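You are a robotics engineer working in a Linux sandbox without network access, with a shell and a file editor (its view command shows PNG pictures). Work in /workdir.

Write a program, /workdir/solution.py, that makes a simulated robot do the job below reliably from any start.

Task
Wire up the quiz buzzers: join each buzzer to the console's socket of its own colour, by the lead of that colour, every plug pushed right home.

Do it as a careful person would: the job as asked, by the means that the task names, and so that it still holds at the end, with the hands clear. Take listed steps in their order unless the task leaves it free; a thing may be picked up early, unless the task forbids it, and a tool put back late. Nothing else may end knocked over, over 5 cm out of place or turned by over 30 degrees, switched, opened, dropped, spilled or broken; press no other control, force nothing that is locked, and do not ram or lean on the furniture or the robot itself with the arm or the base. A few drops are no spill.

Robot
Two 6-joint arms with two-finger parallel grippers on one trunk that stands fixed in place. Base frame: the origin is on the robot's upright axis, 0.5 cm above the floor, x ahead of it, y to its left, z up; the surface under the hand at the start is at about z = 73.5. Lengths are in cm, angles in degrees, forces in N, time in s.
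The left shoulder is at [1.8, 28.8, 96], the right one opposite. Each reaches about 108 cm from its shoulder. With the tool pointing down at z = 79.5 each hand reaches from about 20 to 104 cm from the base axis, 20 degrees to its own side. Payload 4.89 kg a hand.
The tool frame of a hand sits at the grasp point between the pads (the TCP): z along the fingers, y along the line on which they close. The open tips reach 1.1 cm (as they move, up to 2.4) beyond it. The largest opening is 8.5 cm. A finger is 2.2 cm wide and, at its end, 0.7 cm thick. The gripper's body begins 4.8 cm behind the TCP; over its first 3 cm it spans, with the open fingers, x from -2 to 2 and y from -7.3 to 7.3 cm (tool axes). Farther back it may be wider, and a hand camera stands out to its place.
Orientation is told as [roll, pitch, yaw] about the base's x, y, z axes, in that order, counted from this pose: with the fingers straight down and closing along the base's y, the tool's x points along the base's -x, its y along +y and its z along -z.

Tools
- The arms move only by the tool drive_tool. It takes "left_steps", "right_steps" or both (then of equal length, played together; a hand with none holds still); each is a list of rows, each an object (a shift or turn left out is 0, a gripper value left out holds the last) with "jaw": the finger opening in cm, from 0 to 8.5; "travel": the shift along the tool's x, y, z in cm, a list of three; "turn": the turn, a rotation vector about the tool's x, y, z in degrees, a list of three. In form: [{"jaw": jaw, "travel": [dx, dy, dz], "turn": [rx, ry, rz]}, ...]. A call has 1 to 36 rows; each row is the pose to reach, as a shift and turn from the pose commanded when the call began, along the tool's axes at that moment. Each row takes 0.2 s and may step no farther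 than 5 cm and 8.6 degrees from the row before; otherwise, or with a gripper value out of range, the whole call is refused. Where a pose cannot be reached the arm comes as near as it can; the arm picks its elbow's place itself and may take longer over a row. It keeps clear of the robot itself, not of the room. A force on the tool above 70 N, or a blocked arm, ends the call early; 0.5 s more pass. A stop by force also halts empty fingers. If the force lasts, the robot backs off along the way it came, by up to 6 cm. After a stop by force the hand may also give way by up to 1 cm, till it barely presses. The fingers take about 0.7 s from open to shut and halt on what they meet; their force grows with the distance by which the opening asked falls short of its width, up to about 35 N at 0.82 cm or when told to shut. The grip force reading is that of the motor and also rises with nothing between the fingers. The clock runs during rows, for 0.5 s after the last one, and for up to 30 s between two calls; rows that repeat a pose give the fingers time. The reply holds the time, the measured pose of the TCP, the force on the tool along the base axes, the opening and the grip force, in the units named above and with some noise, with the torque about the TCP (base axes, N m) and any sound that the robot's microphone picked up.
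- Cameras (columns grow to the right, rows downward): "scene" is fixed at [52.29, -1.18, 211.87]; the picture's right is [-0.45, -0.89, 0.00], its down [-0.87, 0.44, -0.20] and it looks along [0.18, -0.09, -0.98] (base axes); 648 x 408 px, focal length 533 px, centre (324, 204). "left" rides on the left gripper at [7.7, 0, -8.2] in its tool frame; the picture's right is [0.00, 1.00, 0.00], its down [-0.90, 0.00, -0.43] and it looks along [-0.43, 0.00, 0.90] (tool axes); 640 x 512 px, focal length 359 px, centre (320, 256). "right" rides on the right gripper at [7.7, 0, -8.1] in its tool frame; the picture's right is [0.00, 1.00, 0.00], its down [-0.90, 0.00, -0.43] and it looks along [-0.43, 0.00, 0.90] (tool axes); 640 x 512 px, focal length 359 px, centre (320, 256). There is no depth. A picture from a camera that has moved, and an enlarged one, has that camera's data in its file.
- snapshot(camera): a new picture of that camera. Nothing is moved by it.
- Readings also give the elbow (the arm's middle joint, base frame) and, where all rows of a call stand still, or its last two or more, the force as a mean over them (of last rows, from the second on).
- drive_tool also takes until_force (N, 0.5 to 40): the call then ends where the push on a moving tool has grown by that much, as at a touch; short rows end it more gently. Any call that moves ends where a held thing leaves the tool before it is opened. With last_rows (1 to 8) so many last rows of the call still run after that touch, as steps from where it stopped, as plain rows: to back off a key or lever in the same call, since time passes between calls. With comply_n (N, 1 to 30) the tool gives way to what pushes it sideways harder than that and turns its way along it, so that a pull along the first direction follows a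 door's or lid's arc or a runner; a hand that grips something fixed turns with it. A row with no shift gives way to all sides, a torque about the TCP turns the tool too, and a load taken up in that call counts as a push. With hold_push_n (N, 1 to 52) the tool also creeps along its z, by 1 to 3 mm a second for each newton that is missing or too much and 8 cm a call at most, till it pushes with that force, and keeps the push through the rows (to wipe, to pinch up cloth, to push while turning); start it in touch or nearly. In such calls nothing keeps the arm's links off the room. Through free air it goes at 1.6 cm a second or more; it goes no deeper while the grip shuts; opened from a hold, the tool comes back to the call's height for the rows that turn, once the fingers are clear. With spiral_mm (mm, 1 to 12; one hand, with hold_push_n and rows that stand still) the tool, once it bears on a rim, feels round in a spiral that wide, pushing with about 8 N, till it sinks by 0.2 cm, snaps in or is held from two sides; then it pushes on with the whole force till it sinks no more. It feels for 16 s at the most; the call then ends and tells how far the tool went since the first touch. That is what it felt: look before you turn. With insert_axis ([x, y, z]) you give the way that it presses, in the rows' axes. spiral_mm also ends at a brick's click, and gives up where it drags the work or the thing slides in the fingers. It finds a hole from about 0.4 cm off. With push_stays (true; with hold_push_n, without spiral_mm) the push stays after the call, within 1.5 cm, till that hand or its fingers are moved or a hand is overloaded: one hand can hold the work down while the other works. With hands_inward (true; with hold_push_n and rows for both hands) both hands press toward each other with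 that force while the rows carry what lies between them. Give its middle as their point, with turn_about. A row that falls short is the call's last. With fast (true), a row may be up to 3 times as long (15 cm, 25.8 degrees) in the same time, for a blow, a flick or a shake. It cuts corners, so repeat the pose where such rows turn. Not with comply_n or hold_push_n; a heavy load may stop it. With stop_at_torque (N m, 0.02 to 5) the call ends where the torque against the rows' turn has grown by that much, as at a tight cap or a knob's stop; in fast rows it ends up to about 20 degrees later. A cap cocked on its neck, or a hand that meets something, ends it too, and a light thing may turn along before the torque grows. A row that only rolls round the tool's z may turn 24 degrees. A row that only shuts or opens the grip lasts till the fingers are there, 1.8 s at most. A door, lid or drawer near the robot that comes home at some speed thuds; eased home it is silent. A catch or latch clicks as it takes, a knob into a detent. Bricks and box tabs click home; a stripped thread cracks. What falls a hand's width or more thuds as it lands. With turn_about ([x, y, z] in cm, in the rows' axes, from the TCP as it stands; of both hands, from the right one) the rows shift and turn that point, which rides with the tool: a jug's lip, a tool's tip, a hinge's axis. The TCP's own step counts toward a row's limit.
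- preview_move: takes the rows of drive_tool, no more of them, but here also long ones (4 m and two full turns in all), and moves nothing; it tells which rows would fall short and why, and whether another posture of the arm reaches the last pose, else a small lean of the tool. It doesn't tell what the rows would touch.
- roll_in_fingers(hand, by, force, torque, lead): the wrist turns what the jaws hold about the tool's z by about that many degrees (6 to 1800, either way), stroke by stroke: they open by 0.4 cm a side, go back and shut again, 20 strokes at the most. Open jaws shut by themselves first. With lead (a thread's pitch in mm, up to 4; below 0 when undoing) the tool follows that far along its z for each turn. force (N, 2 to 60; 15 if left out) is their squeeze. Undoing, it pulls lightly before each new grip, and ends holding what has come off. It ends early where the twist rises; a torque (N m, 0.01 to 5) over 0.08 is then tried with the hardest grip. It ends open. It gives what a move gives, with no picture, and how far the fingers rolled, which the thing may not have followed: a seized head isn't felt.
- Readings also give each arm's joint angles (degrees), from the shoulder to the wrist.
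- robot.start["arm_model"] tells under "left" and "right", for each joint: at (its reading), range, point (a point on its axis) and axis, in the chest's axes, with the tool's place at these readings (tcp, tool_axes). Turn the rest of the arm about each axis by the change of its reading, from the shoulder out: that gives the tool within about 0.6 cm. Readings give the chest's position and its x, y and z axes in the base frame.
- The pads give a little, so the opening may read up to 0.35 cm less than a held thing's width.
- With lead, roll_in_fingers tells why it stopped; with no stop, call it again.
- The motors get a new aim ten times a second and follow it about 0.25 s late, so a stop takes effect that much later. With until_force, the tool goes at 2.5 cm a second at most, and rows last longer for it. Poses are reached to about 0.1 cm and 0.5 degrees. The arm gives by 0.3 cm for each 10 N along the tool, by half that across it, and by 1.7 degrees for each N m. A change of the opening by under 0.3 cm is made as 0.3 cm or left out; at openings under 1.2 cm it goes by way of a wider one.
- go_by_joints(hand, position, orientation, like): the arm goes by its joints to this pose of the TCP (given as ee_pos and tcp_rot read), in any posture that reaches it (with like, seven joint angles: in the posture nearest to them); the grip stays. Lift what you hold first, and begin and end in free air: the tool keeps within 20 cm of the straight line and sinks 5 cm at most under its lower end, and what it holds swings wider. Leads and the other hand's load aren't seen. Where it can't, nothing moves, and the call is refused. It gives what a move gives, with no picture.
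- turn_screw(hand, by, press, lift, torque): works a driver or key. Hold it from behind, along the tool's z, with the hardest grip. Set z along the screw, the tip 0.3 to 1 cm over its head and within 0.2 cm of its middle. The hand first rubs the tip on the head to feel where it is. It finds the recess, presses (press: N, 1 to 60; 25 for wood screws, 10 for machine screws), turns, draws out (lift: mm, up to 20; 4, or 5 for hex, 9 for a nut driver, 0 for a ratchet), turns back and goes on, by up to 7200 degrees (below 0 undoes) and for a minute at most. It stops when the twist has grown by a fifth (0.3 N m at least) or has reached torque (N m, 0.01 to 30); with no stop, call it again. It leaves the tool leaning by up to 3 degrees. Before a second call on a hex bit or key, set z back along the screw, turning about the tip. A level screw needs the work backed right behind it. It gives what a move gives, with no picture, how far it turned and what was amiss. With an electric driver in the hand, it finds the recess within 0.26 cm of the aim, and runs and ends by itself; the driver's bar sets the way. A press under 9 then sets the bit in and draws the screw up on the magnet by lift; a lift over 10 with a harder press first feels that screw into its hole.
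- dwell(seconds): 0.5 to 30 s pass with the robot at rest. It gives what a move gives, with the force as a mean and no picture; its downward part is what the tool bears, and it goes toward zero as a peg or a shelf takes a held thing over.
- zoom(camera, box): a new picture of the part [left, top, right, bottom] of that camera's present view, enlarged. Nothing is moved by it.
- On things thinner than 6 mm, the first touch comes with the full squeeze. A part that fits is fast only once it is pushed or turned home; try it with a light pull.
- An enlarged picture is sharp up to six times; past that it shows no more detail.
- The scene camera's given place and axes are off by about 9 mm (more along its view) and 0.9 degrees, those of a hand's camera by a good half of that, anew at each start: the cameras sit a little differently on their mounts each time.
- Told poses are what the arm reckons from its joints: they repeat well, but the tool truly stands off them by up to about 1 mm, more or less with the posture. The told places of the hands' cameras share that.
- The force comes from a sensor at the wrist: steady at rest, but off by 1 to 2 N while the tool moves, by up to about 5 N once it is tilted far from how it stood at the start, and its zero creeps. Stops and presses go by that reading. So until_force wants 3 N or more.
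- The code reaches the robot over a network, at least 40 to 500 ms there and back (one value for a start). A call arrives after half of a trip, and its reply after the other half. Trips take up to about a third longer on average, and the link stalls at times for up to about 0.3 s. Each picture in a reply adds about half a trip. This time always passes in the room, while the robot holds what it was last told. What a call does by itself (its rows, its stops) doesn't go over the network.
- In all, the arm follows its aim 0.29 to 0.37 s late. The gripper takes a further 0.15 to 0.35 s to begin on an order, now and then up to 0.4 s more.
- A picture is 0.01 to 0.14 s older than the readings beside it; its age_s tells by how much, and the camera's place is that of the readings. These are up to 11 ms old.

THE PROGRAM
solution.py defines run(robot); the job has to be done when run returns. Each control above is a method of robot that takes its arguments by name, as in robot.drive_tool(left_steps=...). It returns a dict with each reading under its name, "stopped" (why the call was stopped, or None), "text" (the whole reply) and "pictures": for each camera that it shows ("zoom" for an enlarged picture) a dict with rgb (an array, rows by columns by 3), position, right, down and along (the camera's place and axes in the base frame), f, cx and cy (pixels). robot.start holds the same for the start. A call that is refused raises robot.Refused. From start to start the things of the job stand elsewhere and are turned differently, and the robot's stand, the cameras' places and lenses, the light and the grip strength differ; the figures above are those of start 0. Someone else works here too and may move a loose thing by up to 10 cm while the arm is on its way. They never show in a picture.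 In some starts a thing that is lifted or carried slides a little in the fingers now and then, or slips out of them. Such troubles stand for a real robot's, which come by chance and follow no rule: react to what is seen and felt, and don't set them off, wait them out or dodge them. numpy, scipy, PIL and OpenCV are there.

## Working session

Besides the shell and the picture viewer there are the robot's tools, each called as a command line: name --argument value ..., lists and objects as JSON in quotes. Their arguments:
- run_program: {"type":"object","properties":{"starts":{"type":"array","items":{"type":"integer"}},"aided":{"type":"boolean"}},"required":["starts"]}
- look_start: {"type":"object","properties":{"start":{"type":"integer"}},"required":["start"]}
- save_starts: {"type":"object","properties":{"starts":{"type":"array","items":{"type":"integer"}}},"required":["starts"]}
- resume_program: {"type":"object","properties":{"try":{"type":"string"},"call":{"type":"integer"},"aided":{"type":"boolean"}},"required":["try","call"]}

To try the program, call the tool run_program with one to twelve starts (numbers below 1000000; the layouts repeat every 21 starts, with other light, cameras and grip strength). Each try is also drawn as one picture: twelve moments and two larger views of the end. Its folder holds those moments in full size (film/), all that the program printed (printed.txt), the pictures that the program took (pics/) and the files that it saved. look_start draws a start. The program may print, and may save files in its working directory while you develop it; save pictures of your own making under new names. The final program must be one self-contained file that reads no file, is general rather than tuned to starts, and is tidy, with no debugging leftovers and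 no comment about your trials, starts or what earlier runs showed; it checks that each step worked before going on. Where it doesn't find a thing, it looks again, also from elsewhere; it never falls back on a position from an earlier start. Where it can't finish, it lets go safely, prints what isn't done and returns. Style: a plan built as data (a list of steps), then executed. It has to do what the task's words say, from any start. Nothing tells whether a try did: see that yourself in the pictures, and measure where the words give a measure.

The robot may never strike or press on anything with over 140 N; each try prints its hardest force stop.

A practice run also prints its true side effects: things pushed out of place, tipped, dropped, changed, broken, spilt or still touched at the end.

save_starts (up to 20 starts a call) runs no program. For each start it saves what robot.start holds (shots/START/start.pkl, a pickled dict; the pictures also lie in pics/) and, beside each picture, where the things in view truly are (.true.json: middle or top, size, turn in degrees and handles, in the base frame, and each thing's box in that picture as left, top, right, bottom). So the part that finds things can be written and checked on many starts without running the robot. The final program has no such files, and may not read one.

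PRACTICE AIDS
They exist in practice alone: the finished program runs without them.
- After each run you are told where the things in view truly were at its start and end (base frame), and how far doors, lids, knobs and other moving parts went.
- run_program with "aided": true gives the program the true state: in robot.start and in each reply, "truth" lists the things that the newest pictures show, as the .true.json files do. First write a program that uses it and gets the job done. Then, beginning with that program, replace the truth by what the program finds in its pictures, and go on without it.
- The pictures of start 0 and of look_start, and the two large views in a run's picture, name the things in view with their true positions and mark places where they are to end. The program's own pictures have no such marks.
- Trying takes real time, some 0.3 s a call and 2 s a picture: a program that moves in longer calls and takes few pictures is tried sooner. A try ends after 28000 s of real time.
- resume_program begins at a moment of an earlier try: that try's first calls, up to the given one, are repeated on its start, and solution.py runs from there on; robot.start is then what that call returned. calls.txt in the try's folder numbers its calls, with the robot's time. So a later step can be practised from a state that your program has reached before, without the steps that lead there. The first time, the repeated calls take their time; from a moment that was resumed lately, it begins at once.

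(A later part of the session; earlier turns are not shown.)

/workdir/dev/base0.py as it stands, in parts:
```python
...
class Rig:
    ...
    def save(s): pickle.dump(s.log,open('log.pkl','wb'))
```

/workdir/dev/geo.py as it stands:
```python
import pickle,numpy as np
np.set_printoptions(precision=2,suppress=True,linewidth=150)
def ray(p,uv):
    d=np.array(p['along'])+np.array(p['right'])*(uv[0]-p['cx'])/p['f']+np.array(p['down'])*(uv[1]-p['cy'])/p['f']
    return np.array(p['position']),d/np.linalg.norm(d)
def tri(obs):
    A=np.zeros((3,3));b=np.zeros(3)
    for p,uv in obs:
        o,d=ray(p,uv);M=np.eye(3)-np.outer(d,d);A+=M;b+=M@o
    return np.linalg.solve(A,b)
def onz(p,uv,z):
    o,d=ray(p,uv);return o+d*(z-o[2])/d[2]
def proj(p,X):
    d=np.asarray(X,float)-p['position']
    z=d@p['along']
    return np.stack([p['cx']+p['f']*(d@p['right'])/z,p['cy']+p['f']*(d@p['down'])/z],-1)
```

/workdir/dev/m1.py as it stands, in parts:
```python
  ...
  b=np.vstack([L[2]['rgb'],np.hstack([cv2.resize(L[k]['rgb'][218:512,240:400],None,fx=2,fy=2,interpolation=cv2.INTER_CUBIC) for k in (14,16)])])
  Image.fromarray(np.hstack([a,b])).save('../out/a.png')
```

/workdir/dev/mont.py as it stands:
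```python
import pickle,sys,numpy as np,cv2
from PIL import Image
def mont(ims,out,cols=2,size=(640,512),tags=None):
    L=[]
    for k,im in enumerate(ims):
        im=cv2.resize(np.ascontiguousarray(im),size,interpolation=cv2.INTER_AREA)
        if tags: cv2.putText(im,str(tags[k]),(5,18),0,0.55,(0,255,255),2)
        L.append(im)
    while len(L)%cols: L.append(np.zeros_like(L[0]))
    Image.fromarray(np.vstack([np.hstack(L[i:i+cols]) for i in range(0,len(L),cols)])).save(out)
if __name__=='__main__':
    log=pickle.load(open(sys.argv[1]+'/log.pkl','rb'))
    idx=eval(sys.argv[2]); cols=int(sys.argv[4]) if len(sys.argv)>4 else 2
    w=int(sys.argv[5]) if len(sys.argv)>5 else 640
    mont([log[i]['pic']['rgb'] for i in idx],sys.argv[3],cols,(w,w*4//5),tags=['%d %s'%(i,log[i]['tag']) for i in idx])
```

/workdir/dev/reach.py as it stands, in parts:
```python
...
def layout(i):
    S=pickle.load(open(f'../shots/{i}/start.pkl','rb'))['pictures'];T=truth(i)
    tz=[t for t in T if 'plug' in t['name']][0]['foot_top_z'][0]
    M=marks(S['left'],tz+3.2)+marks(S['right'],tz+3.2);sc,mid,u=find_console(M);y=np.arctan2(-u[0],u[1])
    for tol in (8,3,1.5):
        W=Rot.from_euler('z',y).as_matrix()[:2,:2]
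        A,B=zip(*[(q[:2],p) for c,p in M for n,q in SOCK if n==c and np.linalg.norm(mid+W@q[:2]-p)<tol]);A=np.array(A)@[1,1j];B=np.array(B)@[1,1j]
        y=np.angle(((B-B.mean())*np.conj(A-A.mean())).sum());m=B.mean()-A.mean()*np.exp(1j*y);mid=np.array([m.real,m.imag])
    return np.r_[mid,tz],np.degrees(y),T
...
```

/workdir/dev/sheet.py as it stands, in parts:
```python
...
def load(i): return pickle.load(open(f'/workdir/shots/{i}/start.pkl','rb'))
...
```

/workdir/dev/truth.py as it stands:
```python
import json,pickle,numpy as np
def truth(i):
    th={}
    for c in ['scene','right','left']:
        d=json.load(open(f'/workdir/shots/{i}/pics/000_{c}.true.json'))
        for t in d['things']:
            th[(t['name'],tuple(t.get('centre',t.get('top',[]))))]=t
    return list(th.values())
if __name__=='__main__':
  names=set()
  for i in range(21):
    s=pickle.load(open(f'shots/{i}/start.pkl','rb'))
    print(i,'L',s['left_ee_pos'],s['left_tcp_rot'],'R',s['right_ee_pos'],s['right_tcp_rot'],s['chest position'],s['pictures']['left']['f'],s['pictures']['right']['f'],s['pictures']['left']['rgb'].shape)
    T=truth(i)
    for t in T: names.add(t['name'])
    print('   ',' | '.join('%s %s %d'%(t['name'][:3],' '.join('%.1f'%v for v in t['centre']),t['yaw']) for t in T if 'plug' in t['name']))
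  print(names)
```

View /workdir/out/a.png

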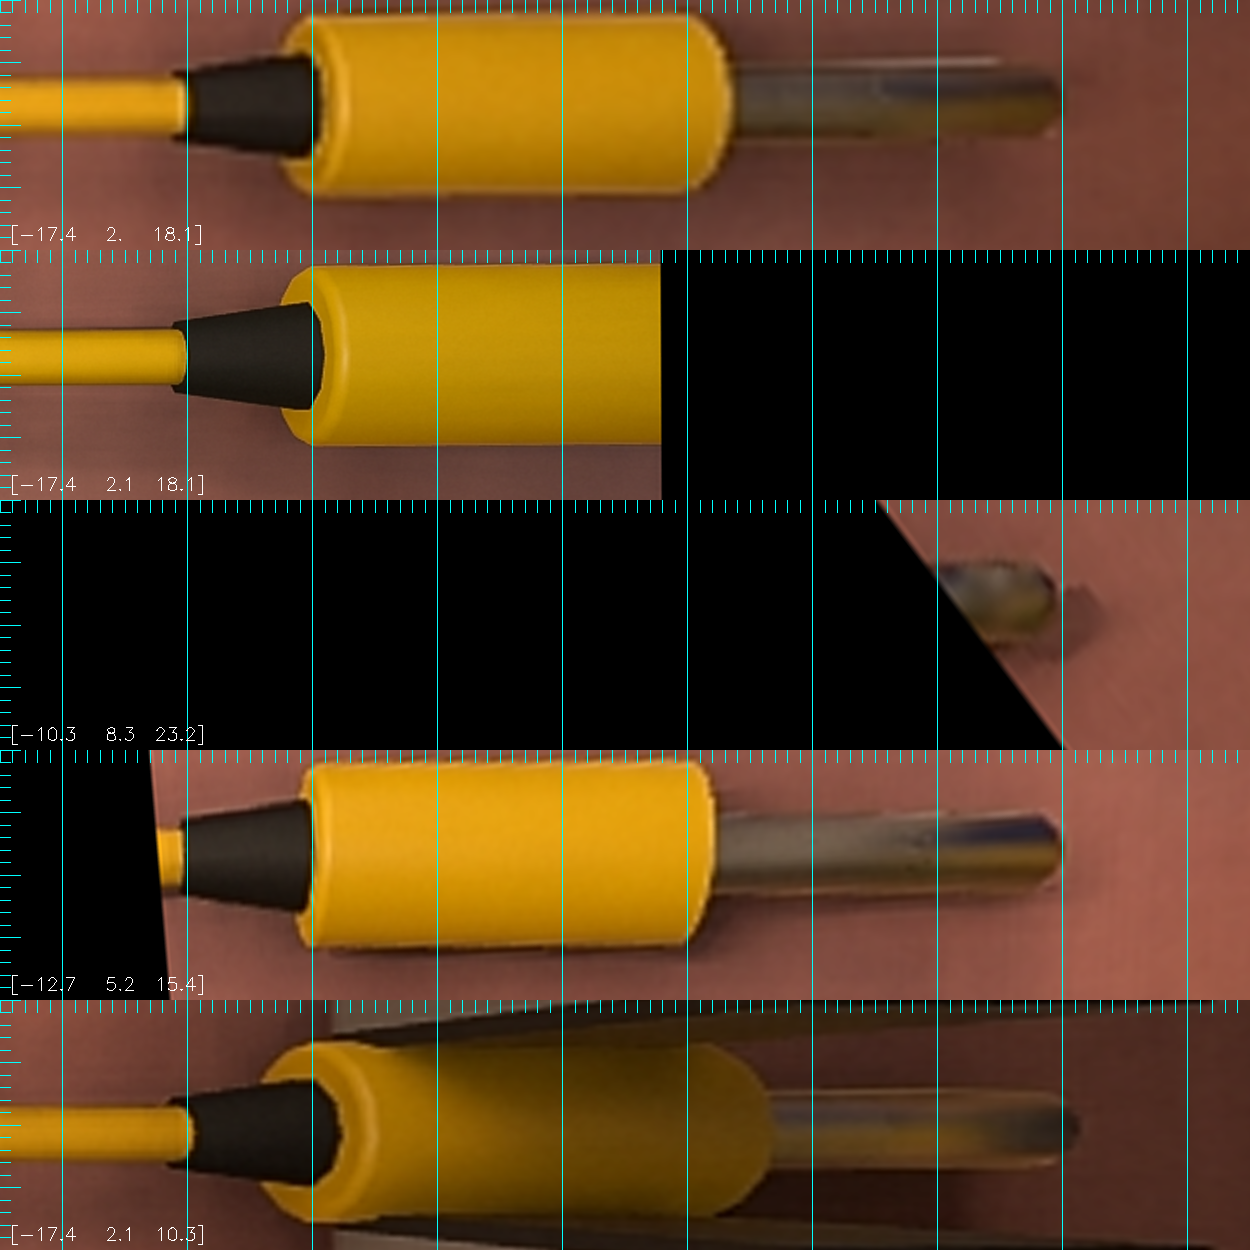

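```bash
cd /workdir/dev; cat > f1.py <<'E'
from geo import *
import cv2
from PIL import Image
K=pickle.load(open('../runs/006_start7/log.pkl','rb'))
data=pickle.load(open('col.pkl','rb'))
w=sorted([(r['table'][2]/r['table'][1],i,c) for i,c,r in data if 'table' in r])[:10];print(w)
w=sorted([(-r['table'][0]/r['table'][1],i,c) for i,c,r in data if 'table' in r])[:10];print(w)
rows=[]
for im in (K[9]['pic']['rgb'][:300,200:540],K[22]['pic']['rgb'][:300,200:540],K[10]['pic']['rgb'][:300,0:340],pickle.load(open('../shots/49/start.pkl','rb'))['pictures']['left']['rgb'][100:400,0:340]):
    f=cv2.GaussianBlur(im.astype(np.float32),(0,0),1.0);R,G,B=f.transpose(2,0,1)+8
    a=np.log(R/G);b=np.log(B/G);y=np.log(np.maximum(G-B,4))
    m=lambda x:x-np.median(x)
    th=y-cv2.morphologyEx(y,cv2.MORPH_OPEN,np.ones((31,31),np.uint8))
    rows.append(np.hstack([im]+[np.repeat(np.clip(x,0,255).astype(np.uint8)[...,None],3,2) for x in (128-m(a)*600,128-m(b)*150,128+m(y)*200)]))
Image.fromarray(np.vstack(rows)).save('../out/a.png')
E
python3 f1.py
```

```text
[(np.float64(0.2631578947368421), 20, 'left'), (np.float64(0.29896907216494845), 7, 'left'), (np.float64(0.3090909090909091), 49, 'right'), (np.float64(0.3191489361702128), 46, 'right'), (np.float64(0.32989690721649484), 31, 'left'), (np.float64(0.3358208955223881), 37, 'left'), (np.float64(0.3627450980392157), 49, 'left'), (np.float64(0.38461538461538464), 46, 'left'), (np.float64(0.3879310344827586), 37, 'right'), (np.float64(0.3888888888888889), 7, 'right')]
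[(np.float64(-1.9081632653061225), 45, 'right'), (np.float64(-1.9014084507042253), 48, 'right'), (np.float64(-1.891566265060241), 40, 'left'), (np.float64(-1.844155844155844), 48, 'left'), (np.float64(-1.8113207547169812), 5, 'right'), (np.float64(-1.8055555555555556), 19, 'right'), (np.float64(-1.7692307692307692), 34, 'left'), (np.float64(-1.7439024390243902), 45, 'left'), (np.float64(-1.7307692307692308), 29, 'right'), (np.float64(-1.725), 56, 'left')]
```

View /workdir/out/a.png

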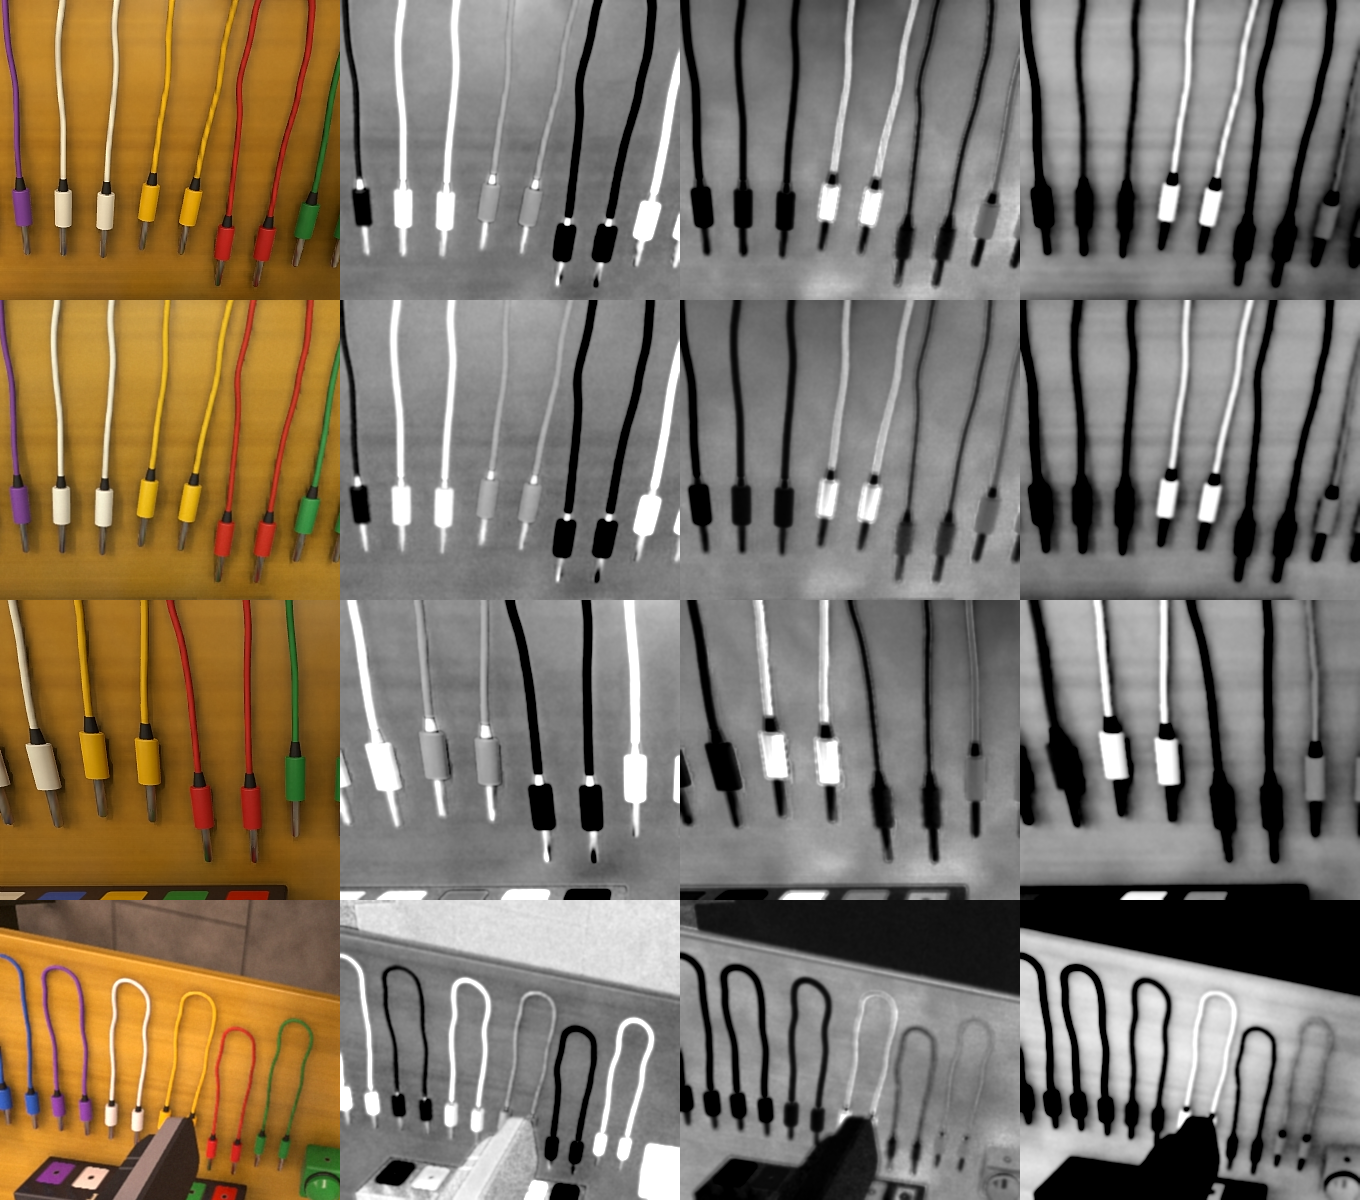

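```bash
mkdir -p /workdir/src; cd /workdir/src
cat > a_head.py <<'E'
"""Wire up the quiz buzzers: each lead joins a buzzer to the console socket of its colour.

Lengths are in cm, angles in degrees, forces in N.  Poses are 4 x 4 matrices in the bench
frame: its origin is on the table under the middle of the console's row of sockets, x points
into the sockets, y to the left, z up.  A plug's frame sits in the middle of its barrel, with
x toward the tip of its pin.
"""
import itertools
from collections import namedtuple

import cv2
import numpy as np
from scipy.optimize import least_squares
from scipy.spatial.transform import Rotation

COLOURS = ("red", "yellow", "green", "blue", "white", "purple")

# The things.
TABLE_ROUGHLY = 74.0
SOCKET_HEIGHT = 3.2
CONSOLE_PITCH = 4.8
BARREL_RADIUS, PIN_RADIUS, CORD_RADIUS = 0.7, 0.31, 0.21
SLEEVE_END, BARREL_HALF, PIN_TIP = -2.6, 1.6, 4.4

# The robot.
FINGER_TIP = 2.45           # beyond the TCP, with the jaws nearly shut
FINGER_HALF_WIDTH = 1.1
FINGER_THICKNESS = 0.75
JAW_OPEN = 8.5
REACH_SPARE = 1.5           # an arm is kept this far from full stretch


class Failed(Exception):
    """A step did not work out; it may be tried again."""


# ---------------------------------------------------------------- geometry

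def frame(position=(0, 0, 0), roll=0, pitch=0, yaw=0):
    pose = np.eye(4)
    pose[:3, :3] = Rotation.from_euler("xyz", [roll, pitch, yaw], degrees=True).as_matrix()
    pose[:3, 3] = position
    return pose


inverse = np.linalg.inv
FINGERS_DOWN = np.diag([-1.0, 1.0, -1.0, 1.0])


def transform(pose, points):
    return np.asarray(points, float) @ pose[:3, :3].T + pose[:3, 3]


def shifted(pose, by):
    return frame(by) @ pose


def unit(vectors):
    return vectors / np.linalg.norm(vectors, axis=-1, keepdims=True)


def heading(vector):
    return float(np.degrees(np.arctan2(vector[1], vector[0])))


def turn_of(pose):
    return Rotation.from_matrix(pose[:3, :3]).as_rotvec(degrees=True)


def between(start, end, stride, swing=7.0):
    """Evenly spaced poses after start, up to and including end."""
    travel, turn = end[:3, 3] - start[:3, 3], turn_of(inverse(start) @ end)
    count = int(max(np.linalg.norm(travel) / stride, np.linalg.norm(turn) / swing)) + 1
    poses = []
    for part in np.arange(1, count + 1) / count:
        pose = shifted(start, travel * part)
        pose[:3, :3] = start[:3, :3] @ Rotation.from_rotvec(turn * part, degrees=True).as_matrix()
        poses.append(pose)
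    return poses


def corners(box):
    return np.array(list(itertools.product(*zip(*box))), float)


class View:
    """A picture and the pose of its camera (x right, y down, z along the view)."""

    def __init__(self, picture):
        self.rgb = np.ascontiguousarray(picture["rgb"], np.uint8)
        self.focal = picture["f"]
        self.centre = np.array([picture["cx"], picture["cy"]]) - 0.5
        axes = np.stack([picture[name] for name in ("right", "down", "along")], axis=1)
        self.told = frame(picture["position"])
        self.told[:3, :3] = Rotation.from_matrix(axes).as_matrix()
        self.camera = self.told
        self.tool = self.opening = None
        self.smooth = cv2.GaussianBlur(self.rgb.astype(np.float32), (0, 0), 0.7)

    @property
    def eye(self):
        return self.camera[:3, 3]

    def project(self, points):
        local = (np.asarray(points) - self.eye) @ self.camera[:3, :3]
        return self.centre + self.focal * local[..., :2] / np.maximum(local[..., 2:], 0.5)

    def rays(self, pixels):
        flat = (np.asarray(pixels, float) - self.centre) / self.focal
        return flat @ self.camera[:3, :2].T + self.camera[:3, 2]

    def on_plane(self, pixels, level, axis=2):
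        """Where the pixels' rays meet the plane on which this coordinate has this value."""
        rays = self.rays(pixels)
        return self.eye + rays * ((level - self.eye[axis]) / rays[..., axis])[..., None]

    def scale(self, points):
        """Pixels per cm at these points."""
        return self.focal / ((np.asarray(points) - self.eye) @ self.camera[:3, 2])

    def sample(self, image, points, outside=0):
        """The image's values at these points: blended for floats, the nearest for labels."""
        pixels = self.project(points).astype(np.float32)
        mode = cv2.INTER_LINEAR if image.dtype == np.float32 else cv2.INTER_NEAREST
        grid = pixels.reshape(len(pixels), -1, 2)
        values = cv2.remap(image, grid, None, mode, borderValue=outside)
        return values.reshape(pixels.shape[:-1] + image.shape[2:])


E
cat > b_hand.py <<'E'
# ---------------------------------------------------------------- a hand

class Hand:
    """One arm with its gripper and camera, driven in the bench frame."""

    def __init__(self, robot, name):
        self.robot, self.name = robot, name
        self.side = 1 if name == "left" else -1
        self.reply = robot.start
        self.bench = np.eye(4)      # the bench frame in the base frame, as this arm has it
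        self.fix = np.eye(4)        # the true camera in the told camera's frame
        self.mount = inverse(self.pose) @ View(robot.start["pictures"][name]).told
        self.rest = frame((50, 36 * self.side, TABLE_ROUGHLY + 32)) @ FINGERS_DOWN
        self.parked = False
        model = robot.start["arm_model"][name]
        joints, across = np.array(model["point"]), np.array(model["axis"][1])
        self.shoulder = joints[0] + robot.start["chest position"]
        self.links = sum(np.linalg.norm(np.cross(joints[b] - joints[a], across))
                         for a, b in ((0, 3), (3, 4)))
        self.sideways = (joints[6] - joints[0]) @ across
        self.wrist = np.linalg.norm(joints[6] - joints[5])
        self.length = np.linalg.norm(model["tcp"] - joints[6])

    def reading(self, what):
        return self.reply[f"{self.name}_{what}"]

    @property
    def pose(self):
        told = frame(self.reading("ee_pos"), *self.reading("tcp_rot")) @ FINGERS_DOWN
        return inverse(self.bench) @ told

    @property
    def force(self):
        return np.asarray(self.reading("force"), float) @ self.bench[:3, :3]

    @property
    def opening(self):
        return self.reading("gripper_width")

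    def spare(self, pose):
        """How far the arm is from full stretch with the tool at this pose."""
        pose = self.bench @ pose
        wrist = pose[:3, 3] - self.length * pose[:3, 2] - self.shoulder
        out = np.sqrt(max(wrist[0] ** 2 + wrist[1] ** 2 - self.sideways ** 2, 1.0))
        plane = frame(yaw=heading(wrist) - heading((out, self.sideways)))[:3, :3]
        link = self.wrist * unit(np.cross(plane[:, 1], -pose[:3, 2])) @ plane
        return self.links - np.hypot(out - link[0], wrist[2] - link[2])

    def reaches(self, pose):
        return self.spare(pose) >= REACH_SPARE

    def drive(self, rows, **options):
        self.parked = False
        self.reply = self.robot.drive_tool(**{f"{self.name}_steps": rows}, **options)
        return self.reply["stopped"]

    def move(self, *waypoints, stride=4.0, jaw=None, **options):
        """Go through the waypoints in straight lines; gives why it stopped early, or None."""
        origin = self.pose
        poses = [pose for leg in zip((origin,) + waypoints, waypoints)
                 for pose in between(*leg, stride)]
        grip = {} if jaw is None else {"jaw": jaw}
        for first in range(0, len(poses), 36):
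            batch = poses[first:first + 36]
            steps = [inverse(origin) @ pose for pose in batch]
            rows = [{"travel": step[:3, 3].tolist(), "turn": turn_of(step).tolist(), **grip}
                    for step in steps]
            if self.drive(rows, **options):
                break
            origin = batch[-1]
        return self.reply["stopped"]

    def nudge(self, by, stride=1.0, **options):
        return self.move(shifted(self.pose, by), stride=stride, **options)

    def grip(self, opening):
        self.drive([{"jaw": opening}])

    def park(self):
        if not self.parked:
            pose = self.pose
            above = shifted(pose, (0, 0, max(0.0, 14 - pose[2, 3])))
            self.move(above, inverse(self.bench) @ self.rest, stride=4.8)
            self.parked = True

    def look(self, box=None):
        if box is None:
            picture = self.robot.snapshot(camera=self.name)["pictures"][self.name]
        else:
            picture = self.robot.zoom(camera=self.name, box=list(box))["pictures"]["zoom"]
        view = View(picture)
        view.opening = self.opening
        return self.place(view)

    def place(self, view):
        """Set a view of this hand's camera in the bench frame."""
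        view.camera = inverse(self.bench) @ view.told @ self.fix
        view.tool = inverse(self.bench) @ view.told @ inverse(self.mount)
        return view

    def viewpoint(self, target, distance, yaw=0, tilt=0, above=10):
        """A tool pose that shows the target so many degrees above the picture's middle.

        Where the arm falls short, it is moved toward the shoulder.
        """
        pose = frame(target, pitch=-tilt, yaw=yaw) @ FINGERS_DOWN
        camera = pose @ self.mount @ self.fix @ frame(roll=above)
        pose = shifted(pose, target - transform(camera, (0, 0, distance)))
        inward = unit((transform(inverse(self.bench), self.shoulder) - pose[:3, 3]) * (1, 1, 0))
        for _ in range(60):
            if self.reaches(pose):
                break
            pose = shifted(pose, inward)
        return pose


E
cat > c_sockets.py <<'E'
# ---------------------------------------------------------------- finding the sockets

HUES = {"red": (-22, 22), "yellow": (26, 68), "green": (85, 175), "blue": (195, 252),
        "purple": (256, 332)}
STRONG_CHANNEL = {"red": 0, "yellow": 0, "white": 0, "green": 1, "blue": 2, "purple": 2}
Mark = namedtuple("Mark", "colour view pixel")


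def hue_saturation_value(rgb):
    hsv = cv2.cvtColor(np.float32(rgb).reshape(-1, 1, 3) / 255, cv2.COLOR_RGB2HSV)
    hue, saturation, value = np.moveaxis(hsv.reshape(np.shape(rgb)), -1, 0)
    return (hue + 22) % 360 - 22, saturation, value


def colour_name(rgb):
    hue, saturation, value = hue_saturation_value(rgb)
    if value > 0.42 and saturation < (0.22 if 190 < hue < 330 else 0.4):
        return "white"
    for name, (low, high) in HUES.items():
        if low <= hue < high and value > 0.14 and saturation > (0.6 if high < 80 else 0.3):
            return name
    return None


def socket_marks(view):
    """Dark spots in an evenly coloured face: they may be sockets."""
    marks = []
    for channel, level in itertools.product(range(3), (0.55, 0.75)):
        plane = view.smooth[..., channel]
        filled = cv2.morphologyEx(plane, cv2.MORPH_CLOSE, np.ones((19, 19), np.uint8))
        dark = (plane < level * filled) & (filled - plane > 10)
        count, spots, stats, middles = cv2.connectedComponentsWithStats(dark.astype(np.uint8))
        for index in range(1, count):
            x, y, width, height, area = stats[index]
            rim = 3 + int(0.4 * np.sqrt(area))
            room = min(x, y, plane.shape[1] - x - width, plane.shape[0] - y - height)
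            if not 4 <= area <= 1200 or area < 0.4 * width * height or room < rim:
                continue
            window = np.s_[y - rim:y + height + rim, x - rim:x + width + rim]
            away = cv2.distanceTransform((spots[window] != index).astype(np.uint8), cv2.DIST_L2, 3)
            ring = view.smooth[window][(away > rim / 2) & (away <= rim)]
            face = np.median(ring, axis=0)
            colour, pixel = colour_name(face), middles[index]
            if (STRONG_CHANNEL.get(colour) == channel and view.rays(pixel)[2] < -0.2
                    and np.percentile(np.abs(ring - face).max(axis=1), 90) < 0.22 * face.max()
                    and all(np.linalg.norm(mark.pixel - pixel) > 4 for mark in marks)):
                size = max(width, height) / view.scale(view.on_plane(pixel, SOCKET_HEIGHT))
                if 0.3 < size < 1.3:
                    marks.append(Mark(colour, view, pixel))
    return marks


def mark_place(mark):
    return mark.view.on_plane(mark.pixel, SOCKET_HEIGHT)


def hole_middle(view, colour, guess):
    """The middle of the socket's hole in the upright face through guess, or None."""
    ys, zs = np.meshgrid(*2 * [np.linspace(-0.7, 0.7, 71)])
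    offsets, radii = np.stack([0 * ys, ys, zs], axis=-1), np.hypot(ys, zs)
    middle = np.array(guess, float)
    for _ in range(5):
        patch = view.sample(view.smooth, middle + offsets)[..., STRONG_CHANNEL[colour]]
        face = np.median(patch[(radii > 0.5) & (radii < 0.7)])
        hole = np.median(patch[radii < 0.18])
        if hole > 0.85 * face - 1:
            return None
        weights = np.clip(2 * (face - patch) / (face - hole) - 0.5, 0, 1) * (radii < 0.55)
        middle += np.tensordot(weights, offsets, 2) / weights.sum()
    return middle if 0.24 < 0.02 * np.sqrt(weights.sum() / np.pi) < 0.44 else None


def console_row(marks):
    """The best row of evenly spaced sockets: its frame, and its colours from right to left."""
    places = np.array([mark_place(mark) for mark in marks])
    best_score, best = 2.0, (None, [])
    for a, b in itertools.permutations(range(len(marks)), 2):
        span = places[b] - places[a]
        gaps = np.linalg.norm(span) / CONSOLE_PITCH
        if not 1.8 < gaps < 5.3 or abs(gaps - round(gaps)) > 0.25 or unit(span)[1] < 0.3:
            continue
        row = {}
        for slot in range(6):
            misses = np.linalg.norm(places - places[a] - span * slot / round(gaps), axis=1)
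            nearest = int(misses.argmin())
            if misses[nearest] < 1.2:
                row.setdefault(marks[nearest].colour, (1 - misses[nearest] / 2, places[nearest]))
        score = sum(weight for weight, _ in row.values())
        if score > best_score:
            middle = np.mean([place for _, place in row.values()], axis=0) * (1, 1, 0)
            best_score, best = score, (frame(middle, yaw=heading(span) - 90), list(row))
    return best


def rough_sockets(marks, order):
    """The sockets' places: the console's from its row, the buzzers' where marks crowd."""
    sockets = {("console", colour): np.array([0, (slot - 2.5) * CONSOLE_PITCH, SOCKET_HEIGHT])
               for slot, colour in enumerate(order)}
    for colour in COLOURS:
        places = np.array([mark_place(mark) for mark in marks if mark.colour == colour])
        places = np.array([place for place in places if abs(place[1]) > 17 and place[0] < 10])
        if len(places) >= 3:
            apart = np.linalg.norm(places[:, None] - places, axis=2)
            support = np.exp(-(apart / 1.5) ** 2).sum(axis=1)
            sockets["buzzer", colour] = places[apart[support.argmax()] < 2].mean(axis=0)
    return sockets


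def calibrate(hand, marks, order):
    """Fit the camera's seat, the bench frame and the buzzers' places to the marks.

    Gives the sockets that several views agree on.
    """
    found = {}
    for tolerance in (2.5, 0.6):
        sockets = rough_sockets(marks, order)
        names, guesses = list(sockets), np.array(list(sockets.values()))
        seen = []
        for mark, (index, name) in itertools.product(marks, enumerate(names)):
            place = mark_place(mark)
            if mark.colour == name[1] and np.linalg.norm(place - guesses[index]) < tolerance:
                hole = hole_middle(mark.view, mark.colour, place)
                if hole is not None:
                    seen.append((index, mark.view.told, mark.view.project(hole)))
        if len(seen) < 15:
            return {}
        which, told, pixels = map(np.array, zip(*seen))
        lens = marks[0].view

        def unpack(x):
            places = guesses.copy()
            places[6:, :2] += x[10:].reshape(-1, 2)
            return frame(x[:3], *x[3:6]), hand.bench @ frame(x[6:9], yaw=x[9]), places

        def misses(x):
            fix, bench, places = unpack(x)
            to_camera = inverse(told @ fix) @ bench
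            local = np.einsum("nij,nj->ni", to_camera[:, :3, :3], places[which]) + to_camera[:, :3, 3]
            return lens.centre + lens.focal * local[:, :2] / local[:, 2:] - pixels

        x = np.zeros(2 * len(names) - 2)
        for loss in ("soft_l1", "cauchy"):
            x = least_squares(lambda x: np.r_[misses(x).ravel(), 0.2 * x[:6], 0.01 * x[6:]],
                              x, loss=loss, f_scale=0.5).x
        agreed = np.bincount(which[np.linalg.norm(misses(x), axis=1) < 1.2], minlength=len(names))
        hand.fix, hand.bench, places = unpack(x)
        for mark in marks:
            hand.place(mark.view)
        found = {name: place for name, place, count in zip(names, places, agreed) if count >= 3}
    return found


E
cat > d_plugs.py <<'E'
# ---------------------------------------------------------------- finding the plugs

TABLE, BLACK, METAL, HIDDEN = range(len(COLOURS), len(COLOURS) + 4)
Plug = namedtuple("Plug", "colour pose score")


def outline_mask(view, shapes):
    """Where these convex shapes, each given by its corners, lie in the picture."""
    mask = np.zeros(view.rgb.shape[:2], np.uint8)
    for points in shapes:
        pixels = np.clip(view.project(points), -20000, 20000).round().astype(np.int32)
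        cv2.fillConvexPoly(mask, cv2.convexHull(pixels), 1)
    return mask > 0


def label_pixels(view, hidden):
    """For each pixel: the number of a lead's colour, or TABLE, BLACK, METAL or HIDDEN."""
    image = cv2.GaussianBlur(view.smooth, (0, 0), 0.6)
    hue, saturation, value = hue_saturation_value(image)
    tint = np.log((image[..., ::2] + 8) / (image[..., 1:2] + 8))
    wood = ~hidden & (hue < 70) & (saturation > 0.28)
    if wood.mean() < 0.05:
        wood = ~hidden
    plain = wood & (np.abs(tint - np.median(tint[wood], axis=0)) < (0.12, 0.25)).all(axis=2)
    sums = cv2.resize(np.dstack([image, np.ones_like(value)]) * plain[..., None], None,
                      fx=0.125, fy=0.125, interpolation=cv2.INTER_AREA)
    sums = cv2.GaussianBlur(sums, (0, 0), 2.5) + 0.002 * sums.mean(axis=(0, 1)) + 1e-9
    table = cv2.resize(sums[..., :3] / sums[..., 3:], value.shape[::-1])

    ratio = (image + 2) / (table + 2)
    redder, bluer = np.moveaxis(tint - np.log((table[..., ::2] + 8) / (table[..., 1:2] + 8)), 2, 0)
    yellower = np.log((np.maximum(image[..., 1] - image[..., 2], 0) + 15)
                      / (np.maximum(table[..., 1] - table[..., 2], 0) + 15))
    tests = {"red": (redder > 0.36) & (saturation > 0.6),
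             "yellow": (yellower - bluer > 0.55) & (yellower > 0.1) & (saturation > 0.6),
             "green": (saturation > 0.33) & (value > 0.1),
             "blue": (saturation > 0.38) & (value > 0.14),
             "purple": (saturation > 0.33) & (value > 0.14) & (bluer > 0.3),
             "white": (saturation < 0.42) & (ratio[..., 1] > 1.25) & (ratio[..., 2] > 1.45)}
    labels = np.full(value.shape, TABLE, np.uint8)
    warmth = (image[..., 0] - image[..., 2]) / np.maximum(table[..., 0] - table[..., 2], 10)
    labels[(warmth < 0.6) & (warmth < 0.72 * ratio[..., 0])] = METAL
    labels[(labels == METAL) & (ratio[..., 0] < 0.45)] = BLACK
    for colour, test in tests.items():
        low, high = HUES.get(colour, (-360, 360))
        labels[test & (hue >= low) & (hue < high)] = COLOURS.index(colour)
    labels[hidden] = HIDDEN
    return labels


def plug_points(states, eye, marks):
    """Points of plugs with these states (x, y, z, pitch, yaw), as seen from the eye.

    Each mark is a distance along the plug, across it, and from its axis toward the eye.
    """
    pitch, yaw = np.radians(states[:, 3]), np.radians(states[:, 4])
    along = np.stack([np.cos(pitch) * np.cos(yaw), np.cos(pitch) * np.sin(yaw), -np.sin(pitch)], 1)
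    across = unit(np.cross(eye - states[:, :3], along))
    return states[:, None, :3] + marks @ np.stack([along, across, np.cross(along, across)], 1)


def state_of(pose):
    return np.r_[pose[:3, 3], -np.degrees(np.arcsin(pose[2, 0])), heading(pose[:3, 0])]


def pose_of(state):
    return frame(state[:3], pitch=state[3], yaw=state[4])


def surface(alongs, acrosses, radius=0.0):
    return np.array([(s, t, np.sqrt(max(radius ** 2 - t ** 2, 0))) for s in alongs for t in acrosses])


# For each part of a plug: its marks, and what its own colour, another lead's colour, TABLE,
# BLACK, METAL and HIDDEN count for there.
PLUG_PARTS = (
    (surface(np.linspace(-1.4, 1.4, 8), (-0.52, -0.2, 0.2, 0.52), BARREL_RADIUS),
     (0.55, 0.2, -0.2, -0.2, -0.1, 0.2)),
    (surface(np.linspace(-1.4, 1.4, 6), (-0.95, 0.95)), (-0.3, 0, 0, 0, 0, -0.05)),
    (surface((-2.4, -2.1, -1.8), (-0.17, 0, 0.17), 0.33), (-0.1, 0.08, -0.1, 0.3, 0.15, 0.08)),
    (surface(np.linspace(2.1, 4.1, 6), (-0.14, 0.14), PIN_RADIUS), (0, 0.06, -0.1, 0.15, 0.15, 0.06)),
)


def likeness(view, labels, colour, states):
    """How much the picture looks like a plug of this colour in each state; 1 at best."""
    total = 0
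    for marks, (own, other, *rest) in PLUG_PARTS:
        worth = np.array([own if name == colour else other for name in COLOURS] + rest)
        seen = view.sample(labels, plug_points(states, view.eye, marks), HIDDEN)
        total = total + worth[seen].mean(axis=1)
    return total


def plug_outline():
    """Marks on a plug's outline, and the way out of the plug at each."""
    marks = []
    for side in (-1, 1):
        radii = ([(s, 0.69) for s in np.linspace(-1.4, 1.4, 9)]
                 + [(s, 0.28 + 0.14 * (s - SLEEVE_END)) for s in np.linspace(-2.5, -1.7, 6)]
                 + [(s, PIN_RADIUS) for s in np.linspace(2.7, 4.0, 5)])
        marks += [((s, side * radius, 0), (0, side, 0)) for s, radius in radii]
    for angle in np.radians(np.linspace(-60, 60, 9)):
        across, up = np.sin(angle), np.cos(angle)
        for s, radius in ((SLEEVE_END, CORD_RADIUS), (-BARREL_HALF, 0.42), (1.55, 0.66), (4.3, 0.24)):
            marks.append(((s, radius * across, radius * up), (up, 0.7 * across, 0)))
    return np.array(marks).transpose(1, 0, 2)


OUTLINE, OUTWARD = plug_outline()


def sharpness(view, states, gap):
    """How well the plug's outline in each state lies on edges of the picture; 1 at best."""
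    inside, outside = (
        np.sqrt(view.sample(view.smooth, plug_points(states, view.eye, OUTLINE + side * gap * OUTWARD)))
        for side in (-1, 1))
    step = np.linalg.norm(inside - outside, axis=2)
    return (step / (step + 2.0)).mean(axis=1)


def climb(score, state, spread, rounds=6, count=200):
    """The best state near this one, by a random search that narrows round by round."""
    random = np.random.default_rng(0)
    shape = np.diag(np.square(spread, dtype=float))
    for _ in range(rounds):
        states = random.multivariate_normal(state, shape, count)
        states[0] = state
        scores = score(states)
        best = states[np.argsort(-scores)[:count // 10]]
        state, shape = best[0], 0.1 * shape + np.cov(best.T)
    return state, scores.max()


def find_plugs(view, labels, colour):
    """The plugs of this colour that lie on the table in this view, the clearest first."""
    depth = cv2.distanceTransform((labels == COLOURS.index(colour)).astype(np.uint8), cv2.DIST_L2, 3)
    rows, columns = np.nonzero((depth > 2) & (depth >= cv2.dilate(depth, np.ones((3, 3))) - 0.5))
    places = view.on_plane(np.stack([columns, rows], axis=1), BARREL_RADIUS)
    radii = depth[rows, columns] / view.scale(places)
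    places = places[(radii > 0.38) & (radii < 1.6)]
    places = places[np.unique(np.round(places / 0.3), axis=0, return_index=True)[1]][:600]
    if not len(places):
        return []
    states = np.array([(*place, 0, yaw) for place in places for yaw in range(-180, 180, 8)])
    scores = likeness(view, labels, colour, states)
    plugs = []
    for _ in range(6):
        if scores.max() < 0.4:
            break
        seed = states[scores.argmax()]
        scores[np.linalg.norm((transform(inverse(pose_of(seed)), states[:, :3])) / (2, 1, 1), axis=1) < 1] = 0
        state, score = climb(lambda s: likeness(view, labels, colour, s), seed, (0.15, 0.15, 0, 0, 4), 3)
        state, _ = climb(lambda s: sharpness(view, s, 0.1) + 0.5 * likeness(view, labels, colour, s),
                         state, (0.08, 0.08, 0, 0, 2), 4)
        if score > 0.55 and all(np.linalg.norm(plug.pose[:3, 3] - state[:3]) > 1 for plug in plugs):
            plugs.append(Plug(colour, pose_of(state), score))
    return sorted(plugs, key=lambda plug: -plug.score)


E
cat > /workdir/dev/t2.py <<'E'
import sys,pickle,time
exec(''.join(open('/workdir/src/'+f).read() for f in ('a_head.py','b_hand.py','c_sockets.py','d_plugs.py')))
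from mont import mont
from truth import truth
np.set_printoptions(precision=2,suppress=True,linewidth=160)
PAL=np.array([(255,0,0),(255,255,0),(0,200,0),(0,80,255),(255,255,255),(200,0,200),(90,70,50),(0,0,0),(0,200,200),(60,60,90)],np.uint8)
class Rb: pass
ims=[]
for i in (0,7,20):
    r=Rb();r.start=pickle.load(open(f'/workdir/shots/{i}/start.pkl','rb'))
    LL=pickle.load(open(f'/workdir/runs/006_start{i}/log.pkl','rb'))
    for name in ('left','right'):
        h=Hand(r,name);h.bench=frame((0,0,74))
        V=[h.place(View(l['pic'])) for l in LL if l['cam']==name]
        t=time.time()
        marks=[m for v in V[:7] for m in socket_marks(v)]
        row,order=console_row([m for m in marks if m.view is V[3]])
        h.bench=h.bench@row;[h.place(v) for v in V]
        S=calibrate(h,marks,order);[h.place(v) for v in V]
        print(i,name,order,len(S),h.fix[:3,3],h.bench[:3,3],[S[k][:2] for k in S if k[0]=='buzzer'],time.time()-t,h.links,h.sideways,h.spare(inverse(h.bench)@frame((81.45,-11.76,78.55),0,-.6,-13.7)@FINGERS_DOWN))
        boxes=[((0,-15,0),(10,15,8))]+[((-10,y-3,0),(-2,y+3,6.5)) for y in (25.6,32.4,39.2,-25.6,-32.4,-39.2)]
        T=[(t['name'].split()[0],inverse(h.bench)@frame(t['centre'],yaw=t['yaw']+90)@frame((-.9,0,0))) for t in truth(i) if 'plug' in t['name']]
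        for v in V[9:11]:
            hid=outline_mask(v,[corners(b) for b in boxes]);hid[310:,:200]=1;hid[310:,450:]=1
            t=time.time();lab=label_pixels(v,hid);t1=time.time()-t;im=PAL[lab];s=''
            for c in COLOURS:
                for p in find_plugs(v,lab,c):
                    a,b=v.project(transform(p.pose,[(-2.6,0,0),(4.4,0,0)])).astype(int);cv2.arrowedLine(im,tuple(a),tuple(b),(255,128,0),1)
                    e=[state_of(inverse(q)@p.pose) for n,q in T if n==c]
                    s+=' %s%.2f'%(c[0],p.score)
                    if e: e=min(e,key=lambda e:np.linalg.norm(e[:2]));s+='(%.2f %.2f %.0f)'%(e[0],e[1],e[4])
            print('  ',s,'%.2f %.2f'%(t1,time.time()-t));ims.append(im)
mont([ims[k] for k in (0,3,4,6,9,11)],'/workdir/out/a.png',2)
E
cd ../dev; python3 t2.py
```

```text
0 left ['purple', 'white', 'blue', 'yellow', 'green', 'red'] 8 [-0.08 -0.62  0.34] [ 88.74 -15.5   73.48] [array([-10.  ,  32.39]), array([-9.99, 25.59])] 0.4419825077056885 81.69731531059745 -13.403621 4.231416110014294
    r0.72(-0.09 -0.13 -1) r0.66(-0.16 -0.10 -1) y0.63(-0.12 -0.12 -0) y0.60(-0.05 -0.14 -0) g0.79(-0.05 -0.07 1) g0.60(-0.23 -0.05 -179) w0.73(-0.07 -0.08 -1) w0.70(-0.16 -0.16 -1) p0.90 p0.86 0.05 0.26
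    r0.72(-0.14 -0.11 -0) r0.72(-0.12 -0.17 -1) y0.73(-0.03 -0.19 -0) y0.68(-0.09 -0.11 -1) g0.67(-0.17 -0.05 -179) g0.65(-0.22 -0.17 179) w0.72(-0.15 -0.29 -4) 0.04 0.18
0 right ['purple', 'white', 'blue', 'yellow', 'green', 'red'] 9 [-0.13  0.56  0.8 ] [ 88.85 -15.37  73.52] [array([-10.02, -25.61]), array([-10.02, -32.4 ]), array([-10.02, -39.2 ])] 0.4165029525756836 81.69204313763468 13.405937999999997 15.701568230039683
    r0.79(-0.07 0.03 -0) r0.77(-0.10 0.02 0) y0.71(-0.08 0.03 -0) y0.63(-0.05 -0.04 180) g0.88(-0.06 0.01 -0) g0.74(-0.25 0.03 -178) w0.80(-0.07 0.02 0) w0.74(-0.09 0.03 -1) p0.94 p0.94 0.03 0.26
    y0.92(0.05 -0.00 1) b0.79(-0.00 -0.07 -1) b0.69(-0.38 -0.05 -179) w1.00(0.03 0.04 1) w0.90(-0.06 0.01 0) p1.00 p0.94 0.03 0.16
7 left ['purple', 'white', 'blue', 'yellow', 'green', 'red'] 9 [-0.59 -0.21  0.09] [ 87.21 -15.89  73.32] [array([-9.99, 39.2 ]), array([-9.98, 32.4 ]), array([-9.98, 25.59])] 0.4353940486907959 81.70034813563589 -13.414881999999999 4.236669664781914
    r0.92(-0.08 -0.14 0) r0.90(-0.10 -0.12 -0) y0.93(-0.08 -0.08 0) y0.91(-0.04 -0.14 -0) g0.97(-0.07 -0.04 1) g0.96(-0.07 -0.03 1) b1.00(-0.12 -0.21 0) b1.00(-0.17 -0.22 -1) w1.00(-0.04 -0.10 -0) w1.00(-0.04 -0.16 -0) p1.00 p0.81 0.03 0.21
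    r0.95(-0.09 -0.14 -0) r0.92(-0.09 -0.16 -0) y1.00(-0.14 -0.13 -0) y0.98(-0.10 -0.17 -0) g1.00(-0.11 -0.10 1) g1.00(-0.08 -0.09 1) w1.00(-0.08 -0.13 -1) 0.03 0.14
7 right ['purple', 'white', 'blue', 'yellow', 'green', 'red'] 9 [ 0.23 -0.23  0.15] [ 87.22 -15.66  73.4 ] [array([-10.  , -25.59]), array([-10.  , -32.38]), array([-10.  , -39.17])] 0.46997642517089844 81.69441296783423 13.409698999999998 15.689324185120128
    r0.90(-0.08 0.04 -1) r0.88(-0.12 0.06 -0) y0.92(-0.10 0.10 0) y0.91(-0.09 0.05 1) g1.00(-0.10 0.08 0) g1.00(-0.14 0.11 1) b1.00(-0.15 -0.03 -1) b1.00(-0.15 0.00 0) w1.00(-0.08 0.02 0) w1.00(-0.08 0.10 0) p1.00 p0.80 0.03 0.21
    y0.58(0.45 0.13 -178) b1.00(-0.08 0.04 -0) b1.00(-0.10 0.02 0) w1.00(-0.04 0.08 1) w1.00(-0.05 0.15 1) p1.00 p1.00 0.03 0.14
20 left ['purple', 'white', 'blue', 'yellow', 'green', 'red'] 9 [-0.1   0.85  0.49] [88.48 -2.   74.22] [array([-10.02,  39.2 ]), array([-10.01,  32.4 ]), array([-10.01,  25.61])] 0.4226233959197998 81.70484391470339 -13.396982 4.247380127562465
    r0.96(0.05 -0.01 0) r0.96(-0.05 -0.00 0) y0.94(-0.01 -0.03 1) y0.60(-0.12 -0.02 -179) g1.00(-0.09 -0.03 1) g0.99(-0.01 0.06 1) b0.95(-0.02 -0.04 -0) b0.86(-0.03 -0.01 0) w0.79(-0.10 -0.08 179) w0.75(-0.16 -0.09 179) 0.03 0.20
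    r1.00(0.01 -0.02 -0) r1.00(-0.04 -0.02 -1) g1.00(-0.06 -0.07 -0) g1.00(-0.02 0.02 -1) w0.91(-0.04 -0.07 -2) 0.03 0.13
20 right ['purple', 'white', 'blue', 'yellow', 'green', 'red'] 9 [ 0.28 -0.42  0.76] [88.46 -1.89 74.24] [array([-10.  , -25.63]), array([-10.01, -32.42]), array([-10.  , -39.22])] 0.45533204078674316 81.70736158041029 13.408479999999999 15.719003056449864
    r0.98(0.00 0.03 0) r0.96(-0.06 0.07 0) y0.92(-0.03 0.05 0) y0.65(-0.12 0.08 -179) g1.00(-0.05 0.10 0) g1.00(-0.07 0.02 0) b0.95(0.01 0.05 1) b0.81(0.00 0.04 -0) w0.98(-0.04 0.04 -0) w0.94(-0.04 0.03 -0) 0.03 0.19
    b0.97(0.03 0.07 1) w0.98(-0.06 0.07 0) w0.93(-0.04 0.10 -1) p0.99 p0.99 0.03 0.12
```

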